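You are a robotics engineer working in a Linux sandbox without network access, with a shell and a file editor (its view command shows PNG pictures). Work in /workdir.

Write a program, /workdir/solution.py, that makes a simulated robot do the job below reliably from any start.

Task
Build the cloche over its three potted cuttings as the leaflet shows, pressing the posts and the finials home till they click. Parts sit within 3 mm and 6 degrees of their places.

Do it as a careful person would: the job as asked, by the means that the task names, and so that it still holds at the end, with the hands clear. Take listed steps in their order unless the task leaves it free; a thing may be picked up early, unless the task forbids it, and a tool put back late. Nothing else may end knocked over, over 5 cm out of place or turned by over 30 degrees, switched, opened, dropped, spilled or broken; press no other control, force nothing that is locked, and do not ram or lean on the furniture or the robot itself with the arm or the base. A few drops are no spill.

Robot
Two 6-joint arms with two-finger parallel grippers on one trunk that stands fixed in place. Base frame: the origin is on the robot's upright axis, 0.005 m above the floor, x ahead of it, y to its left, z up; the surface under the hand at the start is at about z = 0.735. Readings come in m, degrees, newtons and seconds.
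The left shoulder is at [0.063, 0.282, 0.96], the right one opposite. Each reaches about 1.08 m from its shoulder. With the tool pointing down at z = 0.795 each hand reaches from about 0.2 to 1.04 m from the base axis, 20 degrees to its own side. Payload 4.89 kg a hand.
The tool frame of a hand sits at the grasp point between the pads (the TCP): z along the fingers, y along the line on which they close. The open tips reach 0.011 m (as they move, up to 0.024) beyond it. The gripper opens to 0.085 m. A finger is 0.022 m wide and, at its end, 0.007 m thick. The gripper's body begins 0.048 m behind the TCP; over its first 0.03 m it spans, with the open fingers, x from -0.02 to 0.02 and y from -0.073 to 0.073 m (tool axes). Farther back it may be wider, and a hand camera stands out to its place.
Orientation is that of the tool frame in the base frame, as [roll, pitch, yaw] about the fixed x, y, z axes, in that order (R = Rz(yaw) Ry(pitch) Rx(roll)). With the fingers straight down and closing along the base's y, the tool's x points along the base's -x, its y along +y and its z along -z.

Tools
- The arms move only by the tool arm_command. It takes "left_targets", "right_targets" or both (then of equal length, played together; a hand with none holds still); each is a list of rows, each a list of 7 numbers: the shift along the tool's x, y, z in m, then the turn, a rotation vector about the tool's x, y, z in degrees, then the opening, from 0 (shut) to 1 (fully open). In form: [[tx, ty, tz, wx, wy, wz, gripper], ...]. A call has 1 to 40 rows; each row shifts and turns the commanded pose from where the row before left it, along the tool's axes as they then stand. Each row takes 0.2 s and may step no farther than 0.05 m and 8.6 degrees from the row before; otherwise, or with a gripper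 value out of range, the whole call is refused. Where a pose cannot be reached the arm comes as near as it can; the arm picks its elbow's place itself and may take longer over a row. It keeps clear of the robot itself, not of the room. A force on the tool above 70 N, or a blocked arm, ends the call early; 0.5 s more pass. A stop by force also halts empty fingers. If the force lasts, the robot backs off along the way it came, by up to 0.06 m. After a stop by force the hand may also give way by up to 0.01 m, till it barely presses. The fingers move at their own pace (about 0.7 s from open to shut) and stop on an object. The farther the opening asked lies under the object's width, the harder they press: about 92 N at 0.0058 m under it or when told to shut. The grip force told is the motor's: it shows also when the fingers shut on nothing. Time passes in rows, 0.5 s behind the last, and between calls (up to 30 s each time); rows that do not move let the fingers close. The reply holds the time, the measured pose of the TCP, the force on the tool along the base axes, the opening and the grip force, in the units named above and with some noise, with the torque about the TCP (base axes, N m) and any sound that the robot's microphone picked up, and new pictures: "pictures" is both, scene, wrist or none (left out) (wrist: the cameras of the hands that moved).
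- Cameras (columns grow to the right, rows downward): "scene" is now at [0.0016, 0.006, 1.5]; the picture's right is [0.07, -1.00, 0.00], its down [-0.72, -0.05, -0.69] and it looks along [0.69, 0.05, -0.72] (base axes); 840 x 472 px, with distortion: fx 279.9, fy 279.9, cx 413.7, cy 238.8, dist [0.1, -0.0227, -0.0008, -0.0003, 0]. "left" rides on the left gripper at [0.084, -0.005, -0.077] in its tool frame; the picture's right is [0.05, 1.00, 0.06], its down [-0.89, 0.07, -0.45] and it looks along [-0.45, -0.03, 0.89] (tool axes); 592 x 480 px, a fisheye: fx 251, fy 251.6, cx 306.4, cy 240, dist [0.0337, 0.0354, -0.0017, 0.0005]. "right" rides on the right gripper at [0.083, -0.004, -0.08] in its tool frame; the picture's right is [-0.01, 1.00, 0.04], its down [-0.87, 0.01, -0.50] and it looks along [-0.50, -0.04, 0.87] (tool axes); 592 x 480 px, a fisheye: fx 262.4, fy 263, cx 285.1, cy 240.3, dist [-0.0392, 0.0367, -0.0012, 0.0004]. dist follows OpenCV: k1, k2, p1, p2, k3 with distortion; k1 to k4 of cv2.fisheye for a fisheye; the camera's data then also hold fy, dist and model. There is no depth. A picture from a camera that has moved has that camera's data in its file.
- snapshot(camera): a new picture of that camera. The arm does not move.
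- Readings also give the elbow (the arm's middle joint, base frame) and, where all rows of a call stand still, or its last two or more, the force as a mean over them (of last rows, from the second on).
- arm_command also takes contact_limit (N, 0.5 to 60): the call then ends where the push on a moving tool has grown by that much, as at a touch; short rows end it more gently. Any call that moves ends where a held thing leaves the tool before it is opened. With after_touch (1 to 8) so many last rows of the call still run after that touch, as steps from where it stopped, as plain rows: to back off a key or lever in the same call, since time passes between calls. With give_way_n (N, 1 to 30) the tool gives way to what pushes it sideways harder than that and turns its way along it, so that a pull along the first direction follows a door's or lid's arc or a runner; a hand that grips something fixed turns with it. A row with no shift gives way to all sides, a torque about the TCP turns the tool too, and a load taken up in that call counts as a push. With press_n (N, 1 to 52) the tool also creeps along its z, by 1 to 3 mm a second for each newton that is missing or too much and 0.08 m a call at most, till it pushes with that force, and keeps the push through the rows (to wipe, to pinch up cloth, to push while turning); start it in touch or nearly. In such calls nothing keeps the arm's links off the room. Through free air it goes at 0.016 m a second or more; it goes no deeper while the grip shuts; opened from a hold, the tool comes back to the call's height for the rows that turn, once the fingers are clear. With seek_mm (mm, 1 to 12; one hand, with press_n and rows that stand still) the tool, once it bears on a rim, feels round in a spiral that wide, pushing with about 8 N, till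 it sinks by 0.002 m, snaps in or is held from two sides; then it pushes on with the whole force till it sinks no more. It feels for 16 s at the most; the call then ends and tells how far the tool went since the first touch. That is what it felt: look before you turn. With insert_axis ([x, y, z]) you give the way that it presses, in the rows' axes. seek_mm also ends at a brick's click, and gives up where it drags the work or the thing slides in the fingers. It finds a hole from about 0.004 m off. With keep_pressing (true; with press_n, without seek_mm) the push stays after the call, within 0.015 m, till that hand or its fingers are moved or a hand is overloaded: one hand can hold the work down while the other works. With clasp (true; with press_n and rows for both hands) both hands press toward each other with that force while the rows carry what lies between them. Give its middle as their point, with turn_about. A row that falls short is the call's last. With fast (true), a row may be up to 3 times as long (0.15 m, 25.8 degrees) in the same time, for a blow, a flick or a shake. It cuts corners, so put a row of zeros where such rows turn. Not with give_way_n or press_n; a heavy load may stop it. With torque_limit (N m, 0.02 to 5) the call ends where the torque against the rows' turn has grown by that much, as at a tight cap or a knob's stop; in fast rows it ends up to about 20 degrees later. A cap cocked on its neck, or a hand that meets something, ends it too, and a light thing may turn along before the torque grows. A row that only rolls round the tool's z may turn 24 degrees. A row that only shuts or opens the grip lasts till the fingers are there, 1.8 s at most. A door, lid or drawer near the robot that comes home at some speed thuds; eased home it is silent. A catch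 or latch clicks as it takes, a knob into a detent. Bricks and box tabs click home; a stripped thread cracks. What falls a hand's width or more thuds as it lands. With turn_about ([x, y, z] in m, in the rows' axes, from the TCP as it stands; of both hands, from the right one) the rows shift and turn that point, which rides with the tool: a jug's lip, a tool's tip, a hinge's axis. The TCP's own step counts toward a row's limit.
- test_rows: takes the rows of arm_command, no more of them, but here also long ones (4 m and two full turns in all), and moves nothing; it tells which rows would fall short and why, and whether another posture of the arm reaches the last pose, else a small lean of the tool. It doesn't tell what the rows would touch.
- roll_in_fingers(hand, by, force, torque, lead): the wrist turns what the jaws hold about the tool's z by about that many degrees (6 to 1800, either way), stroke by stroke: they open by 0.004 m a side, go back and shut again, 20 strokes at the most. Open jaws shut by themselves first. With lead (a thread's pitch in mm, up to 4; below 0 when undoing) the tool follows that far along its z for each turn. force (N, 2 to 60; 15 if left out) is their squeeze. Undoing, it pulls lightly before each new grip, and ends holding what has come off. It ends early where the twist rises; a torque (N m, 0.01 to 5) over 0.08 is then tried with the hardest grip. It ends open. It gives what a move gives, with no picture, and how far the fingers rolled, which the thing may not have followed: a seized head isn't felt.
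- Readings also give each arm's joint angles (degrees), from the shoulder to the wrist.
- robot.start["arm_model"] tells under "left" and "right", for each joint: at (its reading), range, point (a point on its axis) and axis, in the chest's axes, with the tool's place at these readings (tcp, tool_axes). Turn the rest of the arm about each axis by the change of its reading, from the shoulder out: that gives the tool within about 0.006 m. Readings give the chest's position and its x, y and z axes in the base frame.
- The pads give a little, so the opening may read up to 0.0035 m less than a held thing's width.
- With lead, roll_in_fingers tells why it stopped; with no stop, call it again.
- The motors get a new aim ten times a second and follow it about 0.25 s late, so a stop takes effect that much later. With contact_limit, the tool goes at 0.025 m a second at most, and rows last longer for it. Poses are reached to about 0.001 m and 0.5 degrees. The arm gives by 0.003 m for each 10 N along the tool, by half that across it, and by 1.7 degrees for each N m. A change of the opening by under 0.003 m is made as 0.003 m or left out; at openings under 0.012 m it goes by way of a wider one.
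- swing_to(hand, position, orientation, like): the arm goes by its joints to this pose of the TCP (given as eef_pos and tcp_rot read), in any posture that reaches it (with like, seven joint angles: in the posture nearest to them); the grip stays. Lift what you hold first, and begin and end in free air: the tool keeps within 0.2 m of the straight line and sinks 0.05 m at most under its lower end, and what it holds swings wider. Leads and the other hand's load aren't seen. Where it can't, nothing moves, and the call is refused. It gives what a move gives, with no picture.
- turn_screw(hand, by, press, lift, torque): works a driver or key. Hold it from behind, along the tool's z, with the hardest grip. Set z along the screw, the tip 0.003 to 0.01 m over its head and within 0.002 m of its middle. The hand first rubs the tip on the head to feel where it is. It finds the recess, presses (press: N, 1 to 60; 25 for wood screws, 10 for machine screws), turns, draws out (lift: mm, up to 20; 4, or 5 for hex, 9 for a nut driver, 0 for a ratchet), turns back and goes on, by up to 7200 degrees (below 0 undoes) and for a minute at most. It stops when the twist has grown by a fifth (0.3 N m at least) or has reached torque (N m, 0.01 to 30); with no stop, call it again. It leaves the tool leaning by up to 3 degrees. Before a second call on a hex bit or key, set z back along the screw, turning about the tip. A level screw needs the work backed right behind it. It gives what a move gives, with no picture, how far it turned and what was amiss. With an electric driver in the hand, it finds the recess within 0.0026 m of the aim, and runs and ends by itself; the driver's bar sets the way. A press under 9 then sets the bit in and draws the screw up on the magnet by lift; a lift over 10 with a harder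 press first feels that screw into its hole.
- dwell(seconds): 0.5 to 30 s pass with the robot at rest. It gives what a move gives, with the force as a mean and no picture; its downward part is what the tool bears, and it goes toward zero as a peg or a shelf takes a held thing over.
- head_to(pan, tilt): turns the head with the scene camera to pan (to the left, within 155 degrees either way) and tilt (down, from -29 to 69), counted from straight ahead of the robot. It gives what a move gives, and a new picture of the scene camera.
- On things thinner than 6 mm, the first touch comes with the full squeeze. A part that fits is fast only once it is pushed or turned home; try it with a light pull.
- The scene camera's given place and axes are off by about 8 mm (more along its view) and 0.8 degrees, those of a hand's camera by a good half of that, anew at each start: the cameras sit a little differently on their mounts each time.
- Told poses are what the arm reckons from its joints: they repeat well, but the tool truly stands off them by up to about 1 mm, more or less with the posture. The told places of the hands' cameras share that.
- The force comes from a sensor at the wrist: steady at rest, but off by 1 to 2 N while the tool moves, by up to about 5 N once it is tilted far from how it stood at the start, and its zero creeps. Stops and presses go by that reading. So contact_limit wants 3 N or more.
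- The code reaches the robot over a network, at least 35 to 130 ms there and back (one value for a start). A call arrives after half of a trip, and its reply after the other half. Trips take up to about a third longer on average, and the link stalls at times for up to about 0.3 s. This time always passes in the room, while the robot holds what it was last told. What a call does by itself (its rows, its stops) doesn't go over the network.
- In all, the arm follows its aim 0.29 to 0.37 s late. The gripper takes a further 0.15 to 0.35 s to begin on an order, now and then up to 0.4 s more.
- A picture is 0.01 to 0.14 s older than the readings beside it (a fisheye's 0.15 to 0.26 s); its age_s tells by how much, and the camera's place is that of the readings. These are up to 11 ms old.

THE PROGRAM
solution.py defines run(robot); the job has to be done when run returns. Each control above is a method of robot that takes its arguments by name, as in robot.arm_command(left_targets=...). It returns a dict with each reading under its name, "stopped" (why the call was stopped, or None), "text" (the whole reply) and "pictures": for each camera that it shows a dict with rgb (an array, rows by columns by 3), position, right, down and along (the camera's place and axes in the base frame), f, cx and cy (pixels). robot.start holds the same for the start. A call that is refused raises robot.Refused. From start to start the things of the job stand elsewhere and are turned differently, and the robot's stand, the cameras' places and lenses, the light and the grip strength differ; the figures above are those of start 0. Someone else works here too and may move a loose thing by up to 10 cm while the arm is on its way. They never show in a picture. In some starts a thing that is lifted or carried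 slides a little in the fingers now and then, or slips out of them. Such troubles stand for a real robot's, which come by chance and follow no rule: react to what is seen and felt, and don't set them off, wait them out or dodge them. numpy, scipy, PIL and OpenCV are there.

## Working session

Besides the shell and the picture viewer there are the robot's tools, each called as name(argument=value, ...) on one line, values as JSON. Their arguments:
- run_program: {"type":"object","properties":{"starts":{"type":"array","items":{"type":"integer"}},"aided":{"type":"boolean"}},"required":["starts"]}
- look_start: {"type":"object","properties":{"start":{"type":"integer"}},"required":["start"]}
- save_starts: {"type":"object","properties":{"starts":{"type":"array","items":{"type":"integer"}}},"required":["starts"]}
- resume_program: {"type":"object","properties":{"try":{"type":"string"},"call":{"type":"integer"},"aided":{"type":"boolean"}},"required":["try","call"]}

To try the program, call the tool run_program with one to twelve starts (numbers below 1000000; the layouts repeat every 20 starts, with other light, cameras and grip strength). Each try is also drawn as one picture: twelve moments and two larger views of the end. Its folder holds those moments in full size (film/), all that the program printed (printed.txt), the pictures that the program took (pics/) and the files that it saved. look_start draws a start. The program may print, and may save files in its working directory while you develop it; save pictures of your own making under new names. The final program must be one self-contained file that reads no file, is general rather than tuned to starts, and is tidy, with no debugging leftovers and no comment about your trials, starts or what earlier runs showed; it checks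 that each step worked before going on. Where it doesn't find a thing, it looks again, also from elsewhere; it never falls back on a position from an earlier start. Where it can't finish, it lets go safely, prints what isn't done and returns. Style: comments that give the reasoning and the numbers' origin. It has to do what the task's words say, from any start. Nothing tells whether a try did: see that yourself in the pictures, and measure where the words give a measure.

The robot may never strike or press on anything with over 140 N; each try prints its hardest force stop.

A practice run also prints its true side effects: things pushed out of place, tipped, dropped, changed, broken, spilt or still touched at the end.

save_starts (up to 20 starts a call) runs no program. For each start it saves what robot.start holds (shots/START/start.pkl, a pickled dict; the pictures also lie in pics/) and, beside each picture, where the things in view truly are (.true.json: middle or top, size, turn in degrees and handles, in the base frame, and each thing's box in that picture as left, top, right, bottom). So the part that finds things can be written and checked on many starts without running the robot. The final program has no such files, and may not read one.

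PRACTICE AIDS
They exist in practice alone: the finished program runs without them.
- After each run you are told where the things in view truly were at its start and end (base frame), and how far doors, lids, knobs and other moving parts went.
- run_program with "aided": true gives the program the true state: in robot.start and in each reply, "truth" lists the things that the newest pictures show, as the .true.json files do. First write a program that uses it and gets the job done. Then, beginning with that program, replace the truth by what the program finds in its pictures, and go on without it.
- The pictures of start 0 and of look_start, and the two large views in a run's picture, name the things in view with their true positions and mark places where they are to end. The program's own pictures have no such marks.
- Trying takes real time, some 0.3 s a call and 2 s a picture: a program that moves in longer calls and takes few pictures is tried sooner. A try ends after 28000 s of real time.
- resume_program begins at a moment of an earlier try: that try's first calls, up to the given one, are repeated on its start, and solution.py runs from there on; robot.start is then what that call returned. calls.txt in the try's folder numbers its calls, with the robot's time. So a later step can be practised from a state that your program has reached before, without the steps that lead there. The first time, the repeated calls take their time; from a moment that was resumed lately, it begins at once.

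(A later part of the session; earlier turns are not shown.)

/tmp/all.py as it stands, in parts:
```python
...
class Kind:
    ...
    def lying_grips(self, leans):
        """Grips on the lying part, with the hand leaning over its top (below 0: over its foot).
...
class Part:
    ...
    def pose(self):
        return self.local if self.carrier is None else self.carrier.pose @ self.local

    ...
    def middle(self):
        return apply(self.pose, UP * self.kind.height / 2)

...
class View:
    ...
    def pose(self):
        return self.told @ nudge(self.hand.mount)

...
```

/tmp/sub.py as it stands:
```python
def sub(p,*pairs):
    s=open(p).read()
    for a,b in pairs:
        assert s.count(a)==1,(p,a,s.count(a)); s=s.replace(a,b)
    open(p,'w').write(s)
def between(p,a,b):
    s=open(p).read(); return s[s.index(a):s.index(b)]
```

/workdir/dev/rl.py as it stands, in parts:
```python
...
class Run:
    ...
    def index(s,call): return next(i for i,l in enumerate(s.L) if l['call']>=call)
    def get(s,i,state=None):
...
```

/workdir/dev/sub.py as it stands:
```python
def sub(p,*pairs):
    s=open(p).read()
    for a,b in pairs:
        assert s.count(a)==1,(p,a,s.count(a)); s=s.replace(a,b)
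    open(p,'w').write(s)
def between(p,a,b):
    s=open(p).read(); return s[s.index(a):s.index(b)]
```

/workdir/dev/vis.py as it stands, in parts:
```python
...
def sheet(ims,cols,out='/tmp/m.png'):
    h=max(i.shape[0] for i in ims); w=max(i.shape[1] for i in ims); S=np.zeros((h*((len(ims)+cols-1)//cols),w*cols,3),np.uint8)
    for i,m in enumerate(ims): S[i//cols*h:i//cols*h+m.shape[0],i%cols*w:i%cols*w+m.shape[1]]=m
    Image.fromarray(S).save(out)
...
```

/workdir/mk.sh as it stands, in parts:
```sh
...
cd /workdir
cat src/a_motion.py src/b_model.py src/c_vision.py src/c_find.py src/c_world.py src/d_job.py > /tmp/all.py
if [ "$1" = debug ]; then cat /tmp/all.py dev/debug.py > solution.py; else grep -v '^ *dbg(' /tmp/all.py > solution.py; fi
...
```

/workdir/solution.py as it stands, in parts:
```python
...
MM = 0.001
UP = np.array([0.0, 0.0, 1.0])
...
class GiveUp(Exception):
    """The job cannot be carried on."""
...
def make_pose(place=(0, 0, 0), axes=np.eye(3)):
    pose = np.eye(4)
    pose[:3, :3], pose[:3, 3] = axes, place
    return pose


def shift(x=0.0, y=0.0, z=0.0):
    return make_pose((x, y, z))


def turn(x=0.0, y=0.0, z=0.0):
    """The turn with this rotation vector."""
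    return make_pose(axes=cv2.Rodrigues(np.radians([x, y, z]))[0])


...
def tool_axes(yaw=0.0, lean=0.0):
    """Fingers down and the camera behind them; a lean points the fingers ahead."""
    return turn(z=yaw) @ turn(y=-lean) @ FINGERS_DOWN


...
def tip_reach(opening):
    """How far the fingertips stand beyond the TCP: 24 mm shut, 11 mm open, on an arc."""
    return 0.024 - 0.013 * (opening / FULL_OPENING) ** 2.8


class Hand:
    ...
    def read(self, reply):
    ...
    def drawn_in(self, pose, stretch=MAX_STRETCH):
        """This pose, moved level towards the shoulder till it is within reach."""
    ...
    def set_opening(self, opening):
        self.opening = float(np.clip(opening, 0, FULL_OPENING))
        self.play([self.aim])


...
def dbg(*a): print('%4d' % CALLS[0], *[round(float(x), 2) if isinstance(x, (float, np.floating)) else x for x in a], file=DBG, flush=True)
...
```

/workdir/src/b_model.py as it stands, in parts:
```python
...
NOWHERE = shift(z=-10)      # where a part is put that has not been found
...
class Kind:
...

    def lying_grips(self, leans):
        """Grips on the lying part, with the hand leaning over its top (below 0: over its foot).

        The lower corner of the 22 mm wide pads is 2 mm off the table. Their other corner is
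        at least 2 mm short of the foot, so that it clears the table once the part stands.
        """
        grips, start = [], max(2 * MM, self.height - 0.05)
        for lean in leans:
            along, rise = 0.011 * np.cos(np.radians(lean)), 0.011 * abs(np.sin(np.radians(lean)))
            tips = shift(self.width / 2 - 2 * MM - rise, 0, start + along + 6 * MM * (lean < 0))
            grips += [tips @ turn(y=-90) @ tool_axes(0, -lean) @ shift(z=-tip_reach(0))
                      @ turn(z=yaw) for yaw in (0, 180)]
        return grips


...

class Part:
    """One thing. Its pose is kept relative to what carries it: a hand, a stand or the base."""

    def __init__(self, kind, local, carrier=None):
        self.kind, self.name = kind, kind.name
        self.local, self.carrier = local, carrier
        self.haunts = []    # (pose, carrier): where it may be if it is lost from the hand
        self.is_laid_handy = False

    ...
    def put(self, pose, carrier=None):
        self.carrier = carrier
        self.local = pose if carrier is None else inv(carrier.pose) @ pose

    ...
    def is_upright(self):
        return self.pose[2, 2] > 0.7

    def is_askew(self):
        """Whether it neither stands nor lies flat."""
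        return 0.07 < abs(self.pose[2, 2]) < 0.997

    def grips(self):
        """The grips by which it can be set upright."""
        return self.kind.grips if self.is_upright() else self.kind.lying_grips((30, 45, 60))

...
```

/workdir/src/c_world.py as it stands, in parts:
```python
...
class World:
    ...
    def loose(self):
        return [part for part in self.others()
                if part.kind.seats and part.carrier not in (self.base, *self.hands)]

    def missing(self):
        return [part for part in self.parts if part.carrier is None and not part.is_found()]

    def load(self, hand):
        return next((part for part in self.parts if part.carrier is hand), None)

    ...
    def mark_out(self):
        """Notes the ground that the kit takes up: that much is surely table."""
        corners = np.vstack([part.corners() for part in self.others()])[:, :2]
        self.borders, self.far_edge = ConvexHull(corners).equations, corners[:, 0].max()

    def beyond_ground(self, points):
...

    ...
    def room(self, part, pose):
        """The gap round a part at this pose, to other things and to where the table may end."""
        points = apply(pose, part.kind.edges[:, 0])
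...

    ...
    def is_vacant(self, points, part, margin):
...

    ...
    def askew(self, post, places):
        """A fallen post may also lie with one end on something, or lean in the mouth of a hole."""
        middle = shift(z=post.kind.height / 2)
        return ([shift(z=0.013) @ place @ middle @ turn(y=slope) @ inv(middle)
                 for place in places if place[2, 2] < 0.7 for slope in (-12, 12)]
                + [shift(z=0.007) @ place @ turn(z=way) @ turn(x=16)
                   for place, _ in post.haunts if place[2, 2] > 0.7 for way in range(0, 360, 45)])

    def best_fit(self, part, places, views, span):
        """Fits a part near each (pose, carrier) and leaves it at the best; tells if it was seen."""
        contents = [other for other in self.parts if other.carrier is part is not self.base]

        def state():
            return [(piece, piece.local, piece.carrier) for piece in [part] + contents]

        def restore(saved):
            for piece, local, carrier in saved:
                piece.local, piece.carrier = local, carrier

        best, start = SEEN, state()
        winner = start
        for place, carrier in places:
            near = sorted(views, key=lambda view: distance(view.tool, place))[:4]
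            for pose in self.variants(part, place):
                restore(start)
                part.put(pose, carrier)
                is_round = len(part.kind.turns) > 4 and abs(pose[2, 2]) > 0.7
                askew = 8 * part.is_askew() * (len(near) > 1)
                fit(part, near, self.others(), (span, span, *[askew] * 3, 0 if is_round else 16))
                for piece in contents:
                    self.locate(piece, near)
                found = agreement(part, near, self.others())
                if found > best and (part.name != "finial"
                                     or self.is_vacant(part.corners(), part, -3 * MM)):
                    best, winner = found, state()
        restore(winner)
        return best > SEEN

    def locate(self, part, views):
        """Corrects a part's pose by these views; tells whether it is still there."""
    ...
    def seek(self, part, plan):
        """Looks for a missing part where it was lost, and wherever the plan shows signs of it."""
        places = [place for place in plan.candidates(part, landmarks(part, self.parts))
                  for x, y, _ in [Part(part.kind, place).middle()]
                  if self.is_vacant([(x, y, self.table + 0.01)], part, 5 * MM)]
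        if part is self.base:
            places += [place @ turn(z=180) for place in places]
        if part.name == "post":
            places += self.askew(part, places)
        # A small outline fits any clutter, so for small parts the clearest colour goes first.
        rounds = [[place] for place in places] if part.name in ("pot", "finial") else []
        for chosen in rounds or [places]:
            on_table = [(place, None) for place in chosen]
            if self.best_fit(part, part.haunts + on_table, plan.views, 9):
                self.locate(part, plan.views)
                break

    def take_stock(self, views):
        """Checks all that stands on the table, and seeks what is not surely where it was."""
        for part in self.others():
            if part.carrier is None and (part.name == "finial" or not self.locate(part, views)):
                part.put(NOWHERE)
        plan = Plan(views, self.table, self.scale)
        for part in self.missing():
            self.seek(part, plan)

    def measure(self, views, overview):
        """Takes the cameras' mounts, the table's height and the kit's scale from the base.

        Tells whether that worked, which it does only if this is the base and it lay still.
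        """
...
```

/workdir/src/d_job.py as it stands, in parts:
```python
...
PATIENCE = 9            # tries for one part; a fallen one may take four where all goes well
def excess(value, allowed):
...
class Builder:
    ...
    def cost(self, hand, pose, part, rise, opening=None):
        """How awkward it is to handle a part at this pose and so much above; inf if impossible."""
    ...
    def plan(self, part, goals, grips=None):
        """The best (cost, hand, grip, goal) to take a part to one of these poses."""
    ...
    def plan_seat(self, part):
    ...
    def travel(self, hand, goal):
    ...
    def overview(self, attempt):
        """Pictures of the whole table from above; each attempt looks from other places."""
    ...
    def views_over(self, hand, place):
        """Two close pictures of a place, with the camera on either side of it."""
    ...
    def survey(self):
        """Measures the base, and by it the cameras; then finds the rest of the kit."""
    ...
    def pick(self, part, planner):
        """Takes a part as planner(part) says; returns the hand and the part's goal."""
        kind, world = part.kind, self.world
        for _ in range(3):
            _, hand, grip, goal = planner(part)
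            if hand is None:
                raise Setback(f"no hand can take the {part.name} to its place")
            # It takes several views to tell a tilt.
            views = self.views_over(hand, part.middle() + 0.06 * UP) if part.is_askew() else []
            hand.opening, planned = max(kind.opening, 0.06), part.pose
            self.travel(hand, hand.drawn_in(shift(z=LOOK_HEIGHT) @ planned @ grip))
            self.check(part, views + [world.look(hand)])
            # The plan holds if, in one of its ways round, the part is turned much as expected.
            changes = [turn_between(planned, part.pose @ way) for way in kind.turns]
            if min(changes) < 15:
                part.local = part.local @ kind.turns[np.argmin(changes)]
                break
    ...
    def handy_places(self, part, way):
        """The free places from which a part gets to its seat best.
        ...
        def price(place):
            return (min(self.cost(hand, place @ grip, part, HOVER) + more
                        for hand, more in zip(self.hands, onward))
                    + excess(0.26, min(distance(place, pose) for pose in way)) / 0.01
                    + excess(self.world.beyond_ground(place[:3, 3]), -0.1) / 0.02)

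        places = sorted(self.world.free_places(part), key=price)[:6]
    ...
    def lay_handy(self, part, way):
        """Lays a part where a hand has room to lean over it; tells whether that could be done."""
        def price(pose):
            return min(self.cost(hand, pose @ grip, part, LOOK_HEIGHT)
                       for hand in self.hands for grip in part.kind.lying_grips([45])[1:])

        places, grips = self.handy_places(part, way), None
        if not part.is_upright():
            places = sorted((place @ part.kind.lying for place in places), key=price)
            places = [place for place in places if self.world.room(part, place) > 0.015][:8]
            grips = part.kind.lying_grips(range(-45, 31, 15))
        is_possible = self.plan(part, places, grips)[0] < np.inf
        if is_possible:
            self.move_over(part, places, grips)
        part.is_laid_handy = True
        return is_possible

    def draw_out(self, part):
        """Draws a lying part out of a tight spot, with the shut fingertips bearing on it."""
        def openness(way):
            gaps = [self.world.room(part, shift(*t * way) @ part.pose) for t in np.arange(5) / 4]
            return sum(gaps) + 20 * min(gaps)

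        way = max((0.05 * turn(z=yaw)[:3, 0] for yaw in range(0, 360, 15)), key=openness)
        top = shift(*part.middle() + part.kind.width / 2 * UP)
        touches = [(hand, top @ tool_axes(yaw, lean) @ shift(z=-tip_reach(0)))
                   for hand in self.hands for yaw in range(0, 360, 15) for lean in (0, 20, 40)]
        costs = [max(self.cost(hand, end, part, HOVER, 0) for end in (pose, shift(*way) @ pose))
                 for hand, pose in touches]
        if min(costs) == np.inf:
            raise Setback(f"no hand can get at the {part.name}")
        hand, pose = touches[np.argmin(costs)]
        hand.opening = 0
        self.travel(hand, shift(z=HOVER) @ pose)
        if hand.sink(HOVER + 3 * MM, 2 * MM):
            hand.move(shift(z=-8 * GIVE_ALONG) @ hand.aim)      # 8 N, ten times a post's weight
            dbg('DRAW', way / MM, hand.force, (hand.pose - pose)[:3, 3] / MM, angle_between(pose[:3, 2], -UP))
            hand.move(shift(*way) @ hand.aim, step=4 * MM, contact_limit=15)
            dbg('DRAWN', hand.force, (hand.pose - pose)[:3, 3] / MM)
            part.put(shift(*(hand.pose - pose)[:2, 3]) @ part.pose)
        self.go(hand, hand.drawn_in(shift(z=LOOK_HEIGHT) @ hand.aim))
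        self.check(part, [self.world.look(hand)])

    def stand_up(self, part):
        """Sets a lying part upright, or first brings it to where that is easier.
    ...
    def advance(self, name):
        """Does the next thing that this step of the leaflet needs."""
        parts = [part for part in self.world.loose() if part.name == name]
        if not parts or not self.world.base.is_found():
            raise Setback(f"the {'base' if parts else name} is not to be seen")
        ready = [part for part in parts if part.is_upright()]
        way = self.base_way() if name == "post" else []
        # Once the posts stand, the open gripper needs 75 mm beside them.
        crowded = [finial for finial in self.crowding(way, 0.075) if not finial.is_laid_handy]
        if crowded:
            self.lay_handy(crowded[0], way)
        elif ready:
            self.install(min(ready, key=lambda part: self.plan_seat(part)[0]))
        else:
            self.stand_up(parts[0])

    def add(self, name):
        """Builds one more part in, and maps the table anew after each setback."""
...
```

run_program(starts=[40,22,25,32,27,51], aided=true)

```text
start 40: the program ran to its end; ended at 449 s after 206 calls; force stops 0; side effects: none; picture: runs/025_start40/film.png
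truly, at the start (base frame, m): cloche base middle [0.727, 0.09, 0.747], turned -74.0 degrees; potted coleus cutting middle [0.866, 0.036, 0.776], turned -39.0 degrees; potted coleus cutting middle [0.569, 0.085, 0.776], turned -111.0 degrees; potted coleus cutting middle [0.865, -0.049, 0.776], turned -126.0 degrees; short acrylic pane middle [0.693, 0.383, 0.793], turned 55.0 degrees; short acrylic pane middle [0.72, 0.364, 0.793], turned 55.0 degrees; long acrylic pane middle [0.748, 0.345, 0.793], turned 55.0 degrees; long acrylic pane middle [0.775, 0.326, 0.793], turned 55.0 degrees; cloche top frame middle [0.685, -0.192, 0.742], turned -68.0 degrees; cloche roof middle [0.952, -0.165, 0.773], turned -172.0 degrees; grooved post middle [0.602, 0.443, 0.806], turned 163.0 degrees; grooved post middle [0.596, 0.396, 0.806], turned 167.0 degrees; grooved post middle [0.589, 0.35, 0.806], turned -126.0 degrees; grooved post middle [0.582, 0.304, 0.806], turned 105.0 degrees; brass finial middle [0.557, -0.197, 0.742], turned -154.0 degrees; brass finial middle [0.777, -0.431, 0.742], turned -10.0 degrees
truly, at the end (base frame, m): cloche base middle [0.727, 0.089, 0.747], turned -74.0 degrees; potted coleus cutting middle [0.715, 0.136, 0.784], turned -129.0 degrees; potted coleus cutting middle [0.741, 0.043, 0.784], turned -140.0 degrees; potted coleus cutting middle [0.727, 0.09, 0.784], turned 115.0 degrees; short acrylic pane middle [0.696, 0.382, 0.793], turned 55.0 degrees; short acrylic pane middle [0.72, 0.364, 0.793], turned 55.0 degrees; long acrylic pane middle [0.748, 0.345, 0.793], turned 55.0 degrees; long acrylic pane middle [0.775, 0.326, 0.793], turned 55.0 degrees; cloche top frame middle [0.685, -0.192, 0.742], turned -68.0 degrees; cloche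 roof middle [0.952, -0.165, 0.773], turned -172.0 degrees; grooved post middle [0.651, 0.155, 0.809], turned 106.0 degrees; grooved post middle [0.676, 0.252, 0.744], turned -160.0 degrees; grooved post middle [0.575, 0.359, 0.807], turned -121.0 degrees; grooved post middle [0.696, -0.007, 0.809], turned 106.0 degrees; brass finial middle [0.557, -0.197, 0.742], turned -154.0 degrees; brass finial middle [0.777, -0.431, 0.742], turned -10.0 degrees
Giving up: no hand can take the post to its place.
Not built in: post, post, short pane, short pane, long pane, long pane, frame, roof, finial, finial.

start 22: the program ran to its end; ended at 576 s after 262 calls; force stops 0; side effects: cl post was dropped, not set down; cl post was dropped, not set down; cl post was dropped, not set down; picture: runs/025_start22/film.png
truly, at the start (base frame, m): cloche base middle [0.69, 0.075, 0.746], turned -70.0 degrees; potted coleus cutting middle [0.527, 0.167, 0.777], turned 39.0 degrees; potted coleus cutting middle [0.815, 0.054, 0.777], turned -98.0 degrees; potted coleus cutting middle [0.517, 0.091, 0.777], turned -38.0 degrees; short acrylic pane middle [0.667, 0.284, 0.794], turned 109.0 degrees; short acrylic pane middle [0.7, 0.296, 0.794], turned 109.0 degrees; long acrylic pane middle [0.733, 0.307, 0.794], turned 109.0 degrees; long acrylic pane middle [0.766, 0.318, 0.794], turned 109.0 degrees; cloche top frame middle [0.643, -0.184, 0.74], turned -81.0 degrees; cloche roof middle [0.84, -0.139, 0.773], turned -95.0 degrees; grooved post middle [0.509, 0.387, 0.807], turned 41.0 degrees; grooved post middle [0.51, 0.339, 0.807], turned -1.0 degrees; grooved post middle [0.512, 0.29, 0.807], turned -85.0 degrees; grooved post middle [0.513, 0.242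, 0.807], turned -47.0 degrees; brass finial middle [0.784, -0.329, 0.741], turned -61.0 degrees; brass finial middle [0.633, -0.393, 0.741], turned 85.0 degrees
truly, at the end (base frame, m): cloche base middle [0.69, 0.075, 0.746], turned -70.0 degrees; potted coleus cutting middle [0.674, 0.122, 0.784], turned 74.0 degrees; potted coleus cutting middle [0.691, 0.075, 0.784], turned 160.0 degrees; potted coleus cutting middle [0.708, 0.027, 0.784], turned -139.0 degrees; short acrylic pane middle [0.667, 0.284, 0.794], turned 109.0 degrees; short acrylic pane middle [0.7, 0.296, 0.794], turned 109.0 degrees; long acrylic pane middle [0.733, 0.307, 0.794], turned 109.0 degrees; long acrylic pane middle [0.766, 0.318, 0.794], turned 109.0 degrees; cloche top frame middle [0.643, -0.184, 0.74], turned -81.0 degrees; cloche roof middle [0.84, -0.139, 0.773], turned -95.0 degrees; grooved post middle [0.606, 0.137, 0.81], turned 20.0 degrees; grooved post middle [0.666, -0.027, 0.81], turned -70.0 degrees; grooved post middle [0.775, 0.013, 0.81], turned 110.0 degrees; grooved post middle [0.627, 0.216, 0.743], turned 95.0 degrees; brass finial middle [0.784, -0.329, 0.741], turned -61.0 degrees; brass finial middle [0.633, -0.393, 0.741], turned 85.0 degrees
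Giving up: no hand can take the post to its place.
Not built in: post, short pane, short pane, long pane, long pane, frame, roof, finial, finial.

start 25: the program ran to its end; ended at 755 s after 340 calls; force stops 0; side effects: none; picture: runs/025_start25/film.png
truly, at the start (base frame, m): cloche base middle [0.651, 0.129, 0.751], turned 4.0 degrees; potted coleus cutting middle [0.484, 0.111, 0.782], turned -85.0 degrees; potted coleus cutting middle [0.839, 0.043, 0.782], turned 114.0 degrees; potted coleus cutting middle [0.672, -0.04, 0.782], turned 47.0 degrees; short acrylic pane middle [0.668, 0.364, 0.799], turned 100.0 degrees; short acrylic pane middle [0.702, 0.37, 0.799], turned 100.0 degrees; long acrylic pane middle [0.737, 0.376, 0.799], turned 100.0 degrees; long acrylic pane middle [0.772, 0.382, 0.799], turned 100.0 degrees; cloche top frame middle [0.556, -0.173, 0.745], turned -88.0 degrees; cloche roof middle [0.817, -0.202, 0.778], turned 100.0 degrees; grooved post middle [0.533, 0.444, 0.813], turned 113.0 degrees; grooved post middle [0.533, 0.395, 0.813], turned -38.0 degrees; grooved post middle [0.532, 0.346, 0.813], turned -165.0 degrees; grooved post middle [0.532, 0.298, 0.813], turned 34.0 degrees; brass finial middle [0.559, -0.35, 0.746], turned -28.0 degrees; brass finial middle [0.659, -0.122, 0.746], turned -146.0 degrees
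truly, at the end (base frame, m): cloche base middle [0.651, 0.128, 0.751], turned 3.0 degrees; potted coleus cutting middle [0.6, 0.125, 0.789], turned -75.0 degrees; potted coleus cutting middle [0.702, 0.131, 0.789], turned 71.0 degrees; potted coleus cutting middle [0.651, 0.129, 0.789], turned 50.0 degrees; short acrylic pane middle [0.668, 0.364, 0.799], turned 100.0 degrees; short acrylic pane middle [0.702, 0.37, 0.799], turned 100.0 degrees; long acrylic pane middle [0.737, 0.376, 0.799], turned 100.0 degrees; long acrylic pane middle [0.772, 0.382, 0.799], turned 100.0 degrees; cloche top frame middle [0.556, -0.173, 0.745], turned -88.0 degrees; cloche roof middle [0.817, -0.202, 0.778], turned 100.0 degrees; grooved post middle [0.56, 0.181, 0.816], turned 93.0 degrees; grooved post middle [0.742, 0.074, 0.816], turned 3.0 degrees; grooved post middle [0.567, 0.064, 0.816], turned -177.0 degrees; grooved post middle [0.736, 0.191, 0.816], turned -86.0 degrees; brass finial middle [0.559, -0.35, 0.746], turned -28.0 degrees; brass finial middle [0.659, -0.122, 0.746], turned -146.0 degrees
Not built in: short pane, short pane, long pane, long pane, frame, roof, finial, finial.

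start 32: the program ran to its end; ended at 457 s after 212 calls; force stops 0; side effects: cl post was dropped, not set down; picture: runs/025_start32/film.png
truly, at the start (base frame, m): cloche base middle [0.618, 0.07, 0.756], turned -107.0 degrees; potted coleus cutting middle [0.469, 0.191, 0.785], turned -83.0 degrees; potted coleus cutting middle [0.49, 0.083, 0.785], turned 95.0 degrees; potted coleus cutting middle [0.795, 0.049, 0.785], turned -117.0 degrees; short acrylic pane middle [0.627, 0.294, 0.802], turned 115.0 degrees; short acrylic pane middle [0.658, 0.308, 0.802], turned 115.0 degrees; long acrylic pane middle [0.688, 0.322, 0.802], turned 115.0 degrees; long acrylic pane middle [0.718, 0.335, 0.802], turned 115.0 degrees; cloche top frame middle [0.496, -0.141, 0.751], turned -95.0 degrees; cloche roof middle [0.689, -0.182, 0.782], turned 1.0 degrees; grooved post middle [0.595, 0.461, 0.815], turned 70.0 degrees; grooved post middle [0.563, 0.427, 0.815], turned -120.0 degrees; grooved post middle [0.531, 0.394, 0.815], turned -22.0 degrees; grooved post middle [0.499, 0.361, 0.815], turned 41.0 degrees; brass finial middle [0.713, -0.318, 0.752], turned 68.0 degrees; brass finial middle [0.615, -0.291, 0.752], turned -10.0 degrees
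truly, at the end (base frame, m): cloche base middle [0.618, 0.07, 0.756], turned -107.0 degrees; potted coleus cutting middle [0.618, 0.07, 0.793], turned -24.0 degrees; potted coleus cutting middle [0.605, 0.024, 0.793], turned 168.0 degrees; potted coleus cutting middle [0.633, 0.116, 0.793], turned 122.0 degrees; short acrylic pane middle [0.627, 0.294, 0.802], turned 115.0 degrees; short acrylic pane middle [0.658, 0.308, 0.802], turned 115.0 degrees; long acrylic pane middle [0.688, 0.322, 0.802], turned 115.0 degrees; long acrylic pane middle [0.718, 0.335, 0.802], turned 115.0 degrees; cloche top frame middle [0.496, -0.141, 0.751], turned -95.0 degrees; cloche roof middle [0.689, -0.182, 0.782], turned 1.0 degrees; grooved post middle [0.541, 0.007, 0.817], turned -17.0 degrees; grooved post middle [0.589, 0.166, 0.817], turned 163.0 degrees; grooved post middle [0.46, 0.296, 0.754], turned -95.0 degrees; grooved post middle [0.569, 0.269, 0.754], turned -83.0 degrees; brass finial middle [0.713, -0.318, 0.752], turned 68.0 degrees; brass finial middle [0.615, -0.291, 0.752], turned -10.0 degrees
Giving up: the fingers met something on their way to the post.
Not built in: post, post, short pane, short pane, long pane, long pane, frame, roof, finial, finial.

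start 27: the program ran to its end; ended at 722 s after 300 calls; force stops 0; side effects: cl post on the floor; cl post was dropped, not set down; cl post was dropped, not set down; picture: runs/025_start27/film.png
truly, at the start (base frame, m): cloche base middle [0.661, -0.076, 0.747], turned -99.0 degrees; potted coleus cutting middle [0.798, 0.094, 0.778], turned 125.0 degrees; potted coleus cutting middle [0.487, -0.081, 0.778], turned 114.0 degrees; potted coleus cutting middle [0.622, 0.104, 0.778], turned 10.0 degrees; short acrylic pane middle [0.666, 0.199, 0.795], turned 71.0 degrees; short acrylic pane middle [0.699, 0.187, 0.795], turned 71.0 degrees; long acrylic pane middle [0.733, 0.176, 0.795], turned 71.0 degrees; long acrylic pane middle [0.766, 0.165, 0.795], turned 71.0 degrees; cloche top frame middle [0.56, -0.332, 0.742], turned -84.0 degrees; cloche roof middle [0.733, -0.341, 0.774], turned -87.0 degrees; grooved post middle [0.555, 0.169, 0.809], turned 172.0 degrees; grooved post middle [0.548, 0.121, 0.809], turned -53.0 degrees; grooved post middle [0.541, 0.072, 0.809], turned 93.0 degrees; grooved post middle [0.535, 0.024, 0.809], turned -86.0 degrees; brass finial middle [0.478, -0.518, 0.743], turned -128.0 degrees; brass finial middle [0.601, -0.49, 0.743], turned -3.0 degrees
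truly, at the end (base frame, m): cloche base middle [0.659, -0.06, 0.747], turned -100.0 degrees; potted coleus cutting middle [0.668, -0.01, 0.786], turned 40.0 degrees; potted coleus cutting middle [0.651, -0.11, 0.786], turned -1.0 degrees; potted coleus cutting middle [0.659, -0.06, 0.786], turned 90.0 degrees; short acrylic pane middle [0.684, 0.177, 0.795], turned 86.0 degrees; short acrylic pane middle [0.719, 0.175, 0.795], turned 86.0 degrees; long acrylic pane middle [0.755, 0.171, 0.795], turned 87.0 degrees; long acrylic pane middle [0.789, 0.168, 0.795], turned 86.0 degrees; cloche top frame middle [0.56, -0.332, 0.742], turned -84.0 degrees; cloche roof middle [0.733, -0.341, 0.774], turned -87.0 degrees; grooved post middle [0.642, 0.102, 0.745], turned -75.0 degrees; grooved post middle [0.587, -0.136, 0.812], turned -100.0 degrees; grooved post middle [0.616, 0.036, 0.812], turned 170.0 degrees; grooved post middle [0.352, 0.038, 0.005], turned 26.0 degrees; brass finial middle [0.478, -0.518, 0.743], turned -128.0 degrees; brass finial middle [0.601, -0.49, 0.743], turned -3.0 degrees
Setback: the post is not where it was.
Setback: no hand can get at the post.
Giving up: no hand can get at the post.
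Not built in: post, post, short pane, short pane, long pane, long pane, frame, roof, finial, finial.

start 51: the program ran to its end; ended at 470 s after 213 calls; force stops 0; side effects: cl post on the floor; cl post was dropped, not set down; picture: runs/025_start51/film.png
truly, at the start (base frame, m): cloche base middle [0.584, 0.264, 0.758], turned -83.0 degrees; potted coleus cutting middle [0.453, 0.273, 0.787], turned 153.0 degrees; potted coleus cutting middle [0.766, 0.118, 0.787], turned -9.0 degrees; potted coleus cutting middle [0.482, 0.207, 0.787], turned 28.0 degrees; short acrylic pane middle [0.796, -0.039, 0.803], turned 14.0 degrees; short acrylic pane middle [0.788, -0.006, 0.803], turned -166.0 degrees; long acrylic pane middle [0.785, 0.028, 0.803], turned -166.0 degrees; long acrylic pane middle [0.772, 0.059, 0.803], turned -166.0 degrees; cloche top frame middle [0.61, 0.016, 0.752], turned 87.0 degrees; cloche roof middle [0.662, 0.478, 0.783], turned -111.0 degrees; grooved post middle [0.435, 0.554, 0.816], turned -150.0 degrees; grooved post middle [0.446, 0.509, 0.816], turned -176.0 degrees; grooved post middle [0.458, 0.463, 0.816], turned 63.0 degrees; grooved post middle [0.469, 0.418, 0.816], turned -81.0 degrees; brass finial middle [0.679, -0.131, 0.753], turned 76.0 degrees; brass finial middle [0.63, -0.18, 0.753], turned 42.0 degrees
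truly, at the end (base frame, m): cloche base middle [0.584, 0.264, 0.758], turned -83.0 degrees; potted coleus cutting middle [0.59, 0.216, 0.794], turned -110.0 degrees; potted coleus cutting middle [0.578, 0.312, 0.794], turned 132.0 degrees; potted coleus cutting middle [0.584, 0.265, 0.794], turned -56.0 degrees; short acrylic pane middle [0.796, -0.039, 0.803], turned 14.0 degrees; short acrylic pane middle [0.788, -0.006, 0.803], turned -166.0 degrees; long acrylic pane middle [0.785, 0.028, 0.803], turned -166.0 degrees; long acrylic pane middle [0.772, 0.059, 0.803], turned -166.0 degrees; cloche top frame middle [0.61, 0.016, 0.752], turned 87.0 degrees; cloche roof middle [0.662, 0.478, 0.783], turned -111.0 degrees; grooved post middle [0.252, 0.046, 0.015], turned -150.0 degrees; grooved post middle [0.518, 0.34, 0.819], turned 97.0 degrees; grooved post middle [0.538, 0.174, 0.819], turned 97.0 degrees; grooved post middle [0.484, 0.398, 0.831], turned -79.0 degrees; brass finial middle [0.679, -0.131, 0.753], turned 76.0 degrees; brass finial middle [0.63, -0.18, 0.753], turned 42.0 degrees
Giving up: the post is not where it was.
Not built in: post, post, short pane, short pane, long pane, long pane, frame, roof, finial, finial.
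```

```bash
cd /workdir && for d in runs/025_*; do echo "== $d"; grep -E "DROP|FALLEN|stock post .*(MISSING|BIG)|stock post MISSING|stand cost|DRAW|SETBACK|grip post.*lean [1-9]|SET post|TOP|wiggle|SLIDE|locate post.*(BIG|tilt [1-9])" $d/dbg.txt | cut -c1-150; done
```

```text
== runs/025_start22
 111 DROP
 154 SET post True 0.82 err [0.6 0.6 0.3] yaw 0.2 tilt 0
 163 DROP
 207 SET post True 0.8 err [1.4 0.9 0.3] yaw 0.1 tilt 0
 216 DROP
 233 FALLEN grooved post [0.627, 0.216, 0.743] h 10 tilt 90 yaw 95.0
 259 SET post True 0.65 err [-0.8  0.7  0.3] yaw -0.1 tilt 0
 259 SETBACK no hand can take the post to its place
== runs/025_start25
 110 DROP
 151 SET post True 0.83 err [1.6 1.  1.2] yaw 0.4 tilt 0
 160 DROP
 177 FALLEN grooved post [0.652, 0.248, 0.748] h 11 tilt 90 yaw 154.0
 198   wiggle 0.8 11.05 [-3.3 -1.2  0.2] 0.0
 209 SET post True 0.82 err [1.4 1.1 1.2] yaw -0.5 tilt 0
 218 DROP
 235 FALLEN grooved post [0.483, 0.243, 0.748] h 11 tilt 90 yaw -114.0
 235 FALLEN grooved post [0.652, 0.248, 0.748] h 11 tilt 90 yaw 154.0
 235 stand cost post inf
 238 locate post True 0.7 moved [0.3 0.1] err [0.9 1.3 1.2] yaw -19.1 tilt 90
 242 grip post left 19.5 84.4 [-0.   0.2 -0. ] [0.2 0.  0.6] posture 0.62 -1 3 lean 15
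 252 stand cost post 9.87
 255 locate post True 0.68 moved [-0.2  0.1] err [0.1 0.9 1.2] yaw -18.0 tilt 90
 259 grip post right 19.5 84.0 [ 0.  1. -0.] [ 0.1 -0.   0.2] posture 0.63 29 -69 lean 30
 275 SET post True 0.65 err [-0.6 -0.7  1.2] yaw -0.3 tilt 0
 278 locate post True 0.76 moved [-0.4  0.2] err [ 1.9  1.  -1.4] yaw -16.3 tilt 90
 282 grip post left 20.1 84.6 [ 0.  -0.6 -0. ] [ 0.4 -0.   0.2] posture 0.50 -49 49 lean 58
 285 DROP
 302 FALLEN grooved post [0.464, 0.156, 0.748] h 11 tilt 90 yaw 100.0
 302 stand cost post 10.21
 304 locate post True 0.67 moved [0.2 0.6] err [1.1 0.2 1.2] yaw -0.3 tilt 90
 308 grip post right 19.5 84.9 [ 0.   0.3 -0. ] [ 0. -0.  0.] posture 0.51 20 39 lean 30
 323   wiggle 0.8 3.42 [0.6 0.6 4.7] 0.02
 327   wiggle 1.3 3.39 [-0.6  0.7  5.4] -0.01
 337 SET post True 0.75 err [ 0.2 -2.   1.2] yaw -0.5 tilt 0
== runs/025_start27
 112 DROP
 130 FALLEN grooved post [0.643, 0.134, 0.745] h 11 tilt 90 yaw -99.0
 161 SET post True 0.67 err [-0.9  0.3  1.4] yaw 0.4 tilt 0
 170 DROP
 187 FALLEN grooved post [0.643, 0.134, 0.745] h 11 tilt 90 yaw -99.0
 187 FALLEN grooved post [0.459, 0.114, 0.745] h 11 tilt 90 yaw -160.0
 218 SET post True 0.69 err [-1.  -0.1  1.4] yaw -0.3 tilt 0
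 221 locate post True 0.8 moved [ 0.3 -0.1] err [ 0.  -0.1  1.4] yaw -0.2 tilt 90
 225 grip post right 19.4 96.3 [ 0.   1.1 -0. ] [ 0.4 -0.   0.4] posture 0.72 35 -44 lean 45
 228 DROP
 246 FALLEN grooved post [0.643, 0.134, 0.745] h 11 tilt 90 yaw -99.0
 246 FALLEN grooved post [0.352, 0.038, 0.005] h -729 tilt 90 yaw 26.0
 246 stock post MISSING
 246 stand cost post inf
 250 DRAW [ -0. -50.   0.] [-0.7 -0.1  3.7] [-0.4 -0.1  7.4] 40.0
 251 DRAWN [-0.9  1.6  3.2] [ -0.6 -49.9   7.3]
 253 locate post False 0.17 moved [0. 0.] err [0.4 4.1 1.4] yaw 23.5 tilt 90 BIG
 253 SETBACK the post is not where it was
 272 stock post MISSING
 272 stand cost post inf
 275 DRAW [ 48.3 -12.9   0. ] [-0.7 -0.8  4.4] [ 0.8 -0.7  0.4] 0.0
 276 DRAWN [-2.2  1.5  6.4] [ 48.2 -12.9   0.5]
 278 locate post True 0.79 moved [-5.5 -1.9] err [ 0.  -0.6  1.4] yaw -0.0 tilt 90
 278 stand cost post inf
 282 DRAW [-48.3  12.9   0. ] [-1.7  0.2  4.3] [1.4 0.  0.1] 0.0
 283 DRAWN [ 0.9 -0.7  6.4] [-46.1  12.7   0.3]
 285 locate post True 0.67 moved [-2.1 -0.1] err [ 0.2 -0.2  1.4] yaw 0.0 tilt 90
 285 stand cost post inf
 288 DRAW [ 48.3 -12.9   0. ] [-0.9  0.7  4.8] [ 1.8 -0.2  0.5] 0.0
 289 DRAWN [-2.6  0.7  4.1] [ 49.6 -12.7   0.2]
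 291 locate post True 0.5 moved [-1.6 -0.1] err [0.3 0.5 1.4] yaw -0.1 tilt 90
 291 stand cost post inf
 294 DRAW [-43.3  25.    0. ] [-0.7  0.3  4.8] [1.4 0.1 0.3] 0.0
 295 DRAWN [ 1.4 -1.4  6.1] [-41.3  24.    0.2]
 297 locate post True 0.48 moved [-2.9  4.1] err [ 0.1 -0.1  1.4] yaw -0.0 tilt 90
 297 stand cost post inf
 297 SETBACK no hand can get at the post
== runs/025_start32
 112 DROP
 129 FALLEN grooved post [0.569, 0.269, 0.754] h 10 tilt 90 yaw -86.0
 153 SET post True 0.72 err [-0.5 -0.5  1.3] yaw -0.1 tilt 0
 162 DROP
 179 FALLEN grooved post [0.46, 0.296, 0.754] h 10 tilt 90 yaw -95.0
 179 FALLEN grooved post [0.569, 0.269, 0.754] h 10 tilt 90 yaw -83.0
 202 SET post True 0.77 err [-0.6  0.4  1.3] yaw -0.2 tilt 0
 206 locate post True 0.75 moved [2.  1.4] err [-2.  -0.1  1.3] yaw -0.3 tilt 90
 208 SETBACK the fingers met something on their way to the post
== runs/025_start40
 114 DROP
 131 FALLEN short acrylic pane [0.696, 0.382, 0.793] h 59 tilt 5 yaw 55.0
 131 FALLEN grooved post [0.676, 0.252, 0.744] h 10 tilt 90 yaw -160.0
 131 FALLEN grooved post [0.574, 0.359, 0.807] h 73 tilt 17 yaw -121.0
 131 stock post [588.7 351.  740.9] 0.22 err [-14.7   8.    1.1] yaw 5.6 tilt 17 BIG
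 155 SET post True 0.83 err [ 0.4 -1.3  0.5] yaw 0.2 tilt 0
 164 DROP
 181 FALLEN short acrylic pane [0.696, 0.382, 0.793] h 59 tilt 5 yaw 55.0
 181 FALLEN grooved post [0.676, 0.252, 0.744] h 10 tilt 90 yaw -160.0
 181 FALLEN grooved post [0.575, 0.359, 0.807] h 73 tilt 17 yaw -121.0
 181 FALLEN grooved post [0.572, 0.031, 0.744] h 10 tilt 90 yaw 19.0
 181 stock post stand MISSING
 181 stock post MISSING
 181 stand cost post 9.4
 183 locate post True 0.77 moved [-0.2 -0.4] err [0.4 0.  0.5] yaw -0.0 tilt 90
 187 grip post right 18.9 36.0 [ 0.   0.1 -0. ] [-0.2  0.  -0.4] posture 0.54 -30 87 lean 30
 203 SET post True 0.6 err [ 1.1 -0.5  0.5] yaw 0.6 tilt 0
 203 SETBACK no hand can take the post to its place
== runs/025_start51
 109 DROP
 126 stock post [481.6 421.1 764.9] 0.44 err [-18.   20.8 -12.9] yaw -40.5 tilt 0 BIG
 150 SET post True 0.77 err [ 0.  -0.8  0.9] yaw 0.2 tilt 0
 159 DROP
 176 FALLEN grooved post [0.252, 0.046, 0.015] h -730 tilt 90 yaw -150.0
 176 stock post [482.5 418.  766.1] 0.44 err [-18.2  21.7 -14.1] yaw -40.4 tilt 0 BIG
 176 stock post MISSING
 204 SET post True 0.69 err [-0.2  0.2  0.9] yaw 0.0 tilt 0
 210 locate post False 0.14 moved [0. 0.] err [  7.8 -43.3   0.9] yaw -2.4 tilt 0 BIG
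 210 SETBACK the post is not where it was
```

```bash
cd /workdir/dev && export OMP_NUM_THREADS=1 && cat t_plan.py | head -30; cat >> rl.py <<'EOF'
def builder(r,call):
    st=pickle.load(open('/workdir/shots/0/start.pkl','rb')); b=Builder(types.SimpleNamespace(start=st))
    w0=r.get(21)[0]; w0.mark_out(); w=r.get(r.index(call))[0]; w.borders,w.far_edge=w0.borders,w0.far_edge; w.hands=b.hands; b.world=w
    return b,w
EOF
cat > t_27.py <<'EOF'
from rl import *
r=Run('025_start27'); ims=[]
for call in (253,278,285,297):
    b,w=builder(r,call); part=[p for p in w.loose() if p.name=='post'][0]
    G=part.kind.lying_grips(range(-45,31,15))
    print(call,part.middle(),[np.array([b.cost(h,part.pose@g,part,.02) for g in G]).min() for h in b.hands])
    P=b.handy_places(part,[w.base.pose]); print(len(P),max(w.room(part,p@part.kind.lying) for p in P),{tuple(p[:2,3].round(2)) for p in P})
    ims.append(r.get(r.index(call))[1].rgb.astype(np.uint8))
sheet(ims,2)
EOF
python t_27.py
```

```text
import sys,json,glob,pickle,types,time
exec(open('/tmp/all.py').read()); dbg=lambda *a:None
np.set_printoptions(precision=2, suppress=True, linewidth=200)
NAMES = {'cloche base': 'base', 'potted coleus cutting': 'pot', 'short acrylic pane': 'short pane', 'long acrylic pane': 'long pane', 'cloche top frame': 'frame', 'cloche roof': 'roof', 'grooved post': 'post', 'brass finial': 'finial'}
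def tpose(t,flip):
    c = t['centre']
    if t['tilt'] > 45: return shift(*c) @ turn(z=t['yaw']+180*flip) @ turn(y=90) @ shift(z=-t['size'][2] / 2)
    return shift(c[0], c[1], t['foot_top_z'][0]) @ turn(z=t['yaw'])
class B(Builder):
    def pick(self,part,planner):
        c,h,g,goal=planner(part)
        if h is None: O.append('FAIL:'+part.name+str(np.array([min(h.posture(part.pose@g)[0] for g in part.kind.grips) for h in self.hands]).round(3).tolist())); raise GiveUp()
        O.append('%s%s%.0f'%(part.name[0] if part.name!='post' else 'P',h.side[0].upper(),c)); part.haunts=[1]; part.carrier=h; return h,goal
    def let_go(self,h,part,pose,carrier=None): part.put(pose,carrier)
    def bring_down(self,*a): return True
    def install(self,part):
        base=self.world.base
        try: h,goal=self.pick(part,self.plan_seat)
        except GiveUp: goal=base.pose@self.free_seats(part.kind)[0]
        part.put(goal,base)
        if part.name=='post':
            w=self.base_way()
            if len(w)>1: O.append(str(np.r_[(w[-1]-base.pose)[:2,3]*100,turn_vector(w[-1]@inv(base.pose))[2]].round())+'!'*len(self.crowding(w,.04))); base.put(w[-1]); self.may_slide=False
    def survey(self): pass
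def setup(s):
    st=pickle.load(open(f'/workdir/shots/{s}/start.pkl','rb'))
    J=json.load(open(glob.glob(f'/workdir/shots/{s}/**/*scene*.true.json',recursive=True)[0])); J=J if isinstance(J,list) else next(v for v in J.values() if isinstance(v,list))
    b=B(types.SimpleNamespace(start=st)); w=b.world; t=next(t for t in J if t['name']=='cloche base')
    w.table=t['foot_top_z'][0]; w.unpack((t['size'][0]+t['size'][1])/.347); w.parts=[Part(w.kit[NAMES[t['name']]],tpose(t,s>19)) for t in J]; w.base=next(p for p in w.parts if p.name=='base')
    for n, k, d in (('post', 'post stand', 0), ('pane', 'pane stand', 90)):
253 [0.64 0.08 0.74] [np.float64(inf), np.float64(inf)]
12 -0.0005904710203034555 {(np.float64(0.57), np.float64(-0.35))}
278 [0.69 0.08 0.74] [np.float64(inf), np.float64(inf)]
12 -0.0002622483511001625 {(np.float64(0.57), np.float64(-0.35))}
285 [0.64 0.09 0.74] [np.float64(inf), np.float64(inf)]
12 -0.0002622483511001625 {(np.float64(0.57), np.float64(-0.35))}
297 [0.64 0.1  0.74] [np.float64(inf), np.float64(inf)]
12 -0.0002622483511001625 {(np.float64(0.57), np.float64(-0.35))}
```

View /tmp/m.png

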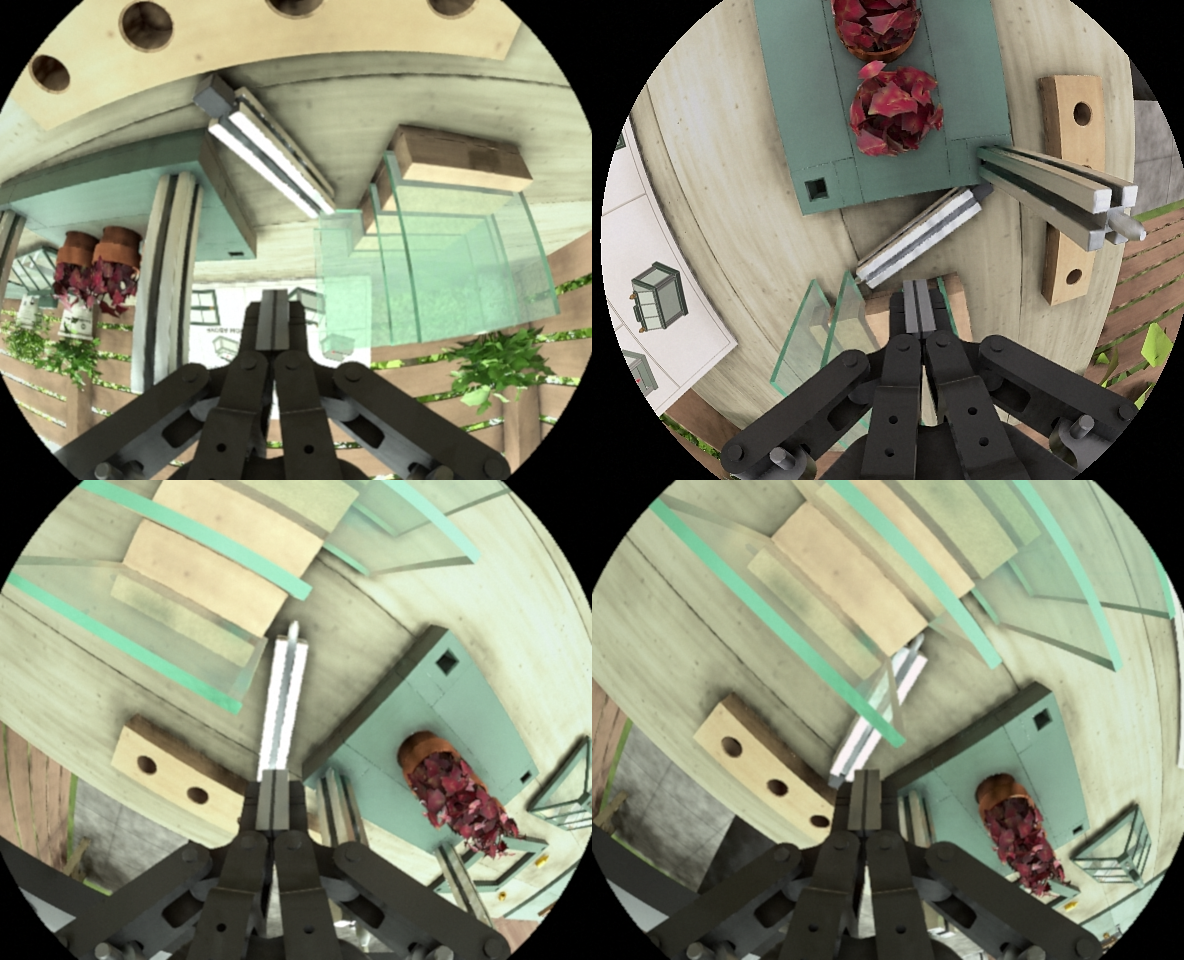

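```bash
cd /workdir && python - <<'EOF'
exec(open('dev/sub.py').read())
W='src/c_world.py'; J='src/d_job.py'; M='src/b_model.py'
sub(M,(between(M,'    def is_askew(self):','    def grips(self):'),'''    def is_fallen_post(self):
        return self.name == "post" and self.carrier is None

'''),
(between(M,'    def lying_grips(self','class Part:'),'''    def lying_grips(self, leans, backs=(0.05,)):
        """Grips on the lying part, with the hand leaning over its top (below 0: over its foot).

        The lower corner of the 22 mm wide pads is 2 mm off the table. They reach so far back
        from the top, but end 2 mm short of the foot, to clear the table once the part stands.
        """
        grips = []
        for start in sorted({max(2 * MM, self.height - back) for back in backs}):
            for lean in leans:
                along, rise, _ = 0.011 * abs(turn(z=lean)[:3, 0])
                tips = shift(self.width / 2 - 2 * MM - rise, 0, start + along + 6 * MM * (lean < 0))
                grips += [tips @ turn(y=-90) @ tool_axes(0, -lean) @ shift(z=-tip_reach(0))
                          @ turn(z=yaw) for yaw in (0, 180)]
        return grips

    def shifting_grips(self):
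        """Grips by which the lying part can be laid elsewhere."""
        return self.lying_grips(range(-45, 31, 15), (0.04, 0.06, 0.08, 0.1, 0.115))


'''))
sub(W,('''                askew = 8 * part.is_askew() * (len(near) > 1)
''','''                # A fallen post may rest at any height and tilt; it takes several views to tell.
                askew = 8 * (part.is_fallen_post() and len(near) > 1)
'''),
('''        """A fallen post may also lie with one end on something, or lean in the mouth of a hole."""
        middle = shift(z=post.kind.height / 2)
        return ([shift(z=0.013) @ place @ middle @ turn(y=slope) @ inv(middle)
                 for place in places if place[2, 2] < 0.7 for slope in (-12, 12)]
''','''        """A fallen post may also rest on something, wholly or with one end, or lean in a hole."""
        middle = shift(z=post.kind.height / 2)
        return ([shift(z=0.023) @ place for place in places]
                + [shift(z=0.013) @ place @ middle @ turn(y=slope) @ inv(middle)
                   for place in places if place[2, 2] < 0.7 for slope in (-12, 12)]
'''),
('''                  for x, y, _ in [Part(part.kind, place).middle()]
                  if self.is_vacant([(x, y, self.table + 0.01)], part, 5 * MM)]
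''','''                  if self.is_vacant([Part(part.kind, place).middle()], part, 5 * MM)]
'''),
('''        for part in self.missing():
            self.seek(part, plan)
''','''        for part in self.missing():
            self.seek(part, plan)
        for part in self.loose():       # a falling post may have knocked another in the stand
            if part.name == "post" and not self.locate(part, views):
                part.haunts = [(part.pose, part.carrier)]
                self.seek(part, plan)
'''))
sub(J,("if part.is_askew() else []","if part.is_fallen_post() else []"),
('''            # It takes several views to tell a tilt.
            views = self.views_over(hand, part.middle() + 0.06 * UP) if''','''            above = part.middle() + 0.06 * UP
            views = self.views_over(hand, above) if'''),
("grips = part.kind.lying_grips(range(-45, 31, 15))","grips = part.kind.shifting_grips()"),
('''                    + excess(self.world.beyond_ground(place[:3, 3]), -0.1) / 0.02)
''','''                    + excess(part.kind.height / 2, self.world.room(part, place)) / 0.002
                    + excess(self.world.beyond_ground(place[:3, 3]), -0.1) / 0.02)
'''),
(between(J,'        def openness(way):','        top = shift(*part.middle()'),'''        def gain(way):
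            gaps = [self.world.room(part, shift(*t * way) @ part.pose) for t in np.arange(5) / 4]
            return gaps[-1] - gaps[0] if min(gaps) > gaps[0] - 3 * MM else -np.inf

        way = max((length * turn(z=yaw)[:3, 0] for length in (0.01, 0.02, 0.04, 0.06)
                   for yaw in range(0, 360, 15)), key=gain)
'''),
("        if min(costs) == np.inf:","        if min(costs) == np.inf or gain(way) <= 0:"),
('''        ready = [part for part in parts if part.is_upright()]
''','''        ready = [part for part in parts if part.is_upright()]
        # A fallen post goes first if it can be taken, since the next may come to stand in the way.
        fallen = [part for part in parts if part.is_fallen_post() and part not in ready
                  and self.plan(part, [part.pose], part.kind.shifting_grips())[0] < np.inf]
'''),
('''        elif ready:
''','''        elif ready and not fallen:
'''),("self.stand_up(parts[0])","self.stand_up((fallen or parts)[0])"))
EOF
cat > dev/drop2.py <<'EOF'

def _fallen(w, V):
    T = {}
    for v in V:
        for t in v.truth: T[t['name'], tuple(np.round(t['centre'], 2))] = t
    for t in T.values():
        if t['tilt'] > 1 and 'finial' not in t['name']: dbg('FALLEN', t['name'], t['centre'], 'h %.0f' % ((t['centre'][2] - w.table) * 1e3), 'tilt', t['tilt'], 'yaw', t['yaw'])
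    if any(t['centre'][2] < .5 for t in T.values()): raise GiveUp('floor')
def _drops(b):
    global PATIENCE; PATIENCE = 6
    b.survey(); w = b.world; rng = np.random.default_rng(int(w.base.pose[0, 3] * 1e5))
    for k in range(3): b.add('pot')
    for k in range(4):
        if not any(p.is_fallen_post() for p in w.parts):
            part = min([p for p in w.loose() if p.name == 'post'], key=lambda p: b.plan_seat(p)[0])
            hand, goal = b.pick(part, b.plan_seat)
            t = rng.uniform(0.0, 0.6) ** 2 * 1.7; spot = (1 - t) * part.pose[:3, 3] + t * goal[:3, 3]; spot[2] = w.table + 0.15
            pose = make_pose(spot, (turn(*rng.normal(0, 3, 2), 0) @ part.pose)[:3, :3]) @ inv(part.local)
            b.travel(hand, hand.drawn_in(pose))
            hand.set_opening(0.06); part.put(NOWHERE); dbg('DROP')
            V = b.overview(0); _fallen(w, V); w.take_stock(V)
        b.add('post')
Builder.build = _drops
EOF
cat > dev/sumdrop.sh <<'EOF'
for d in /workdir/runs/$1_*; do echo "== $d"; grep -E "DROP|FALLEN|stock post.*(MISSING|BIG)|stand cost|DRAW |SETBACK|grip post.*lean [1-9]|SET post|TOP|wiggle|SLIDE|locate post.*BIG" $d/dbg.txt | cut -c1-130 | awk '!s[$2$3$4$5$6$7]++ || $2=="DROP"'; done
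EOF
./mk.sh debug; cat dev/drop2.py >> solution.py
```

```text
1804 solution.py
```

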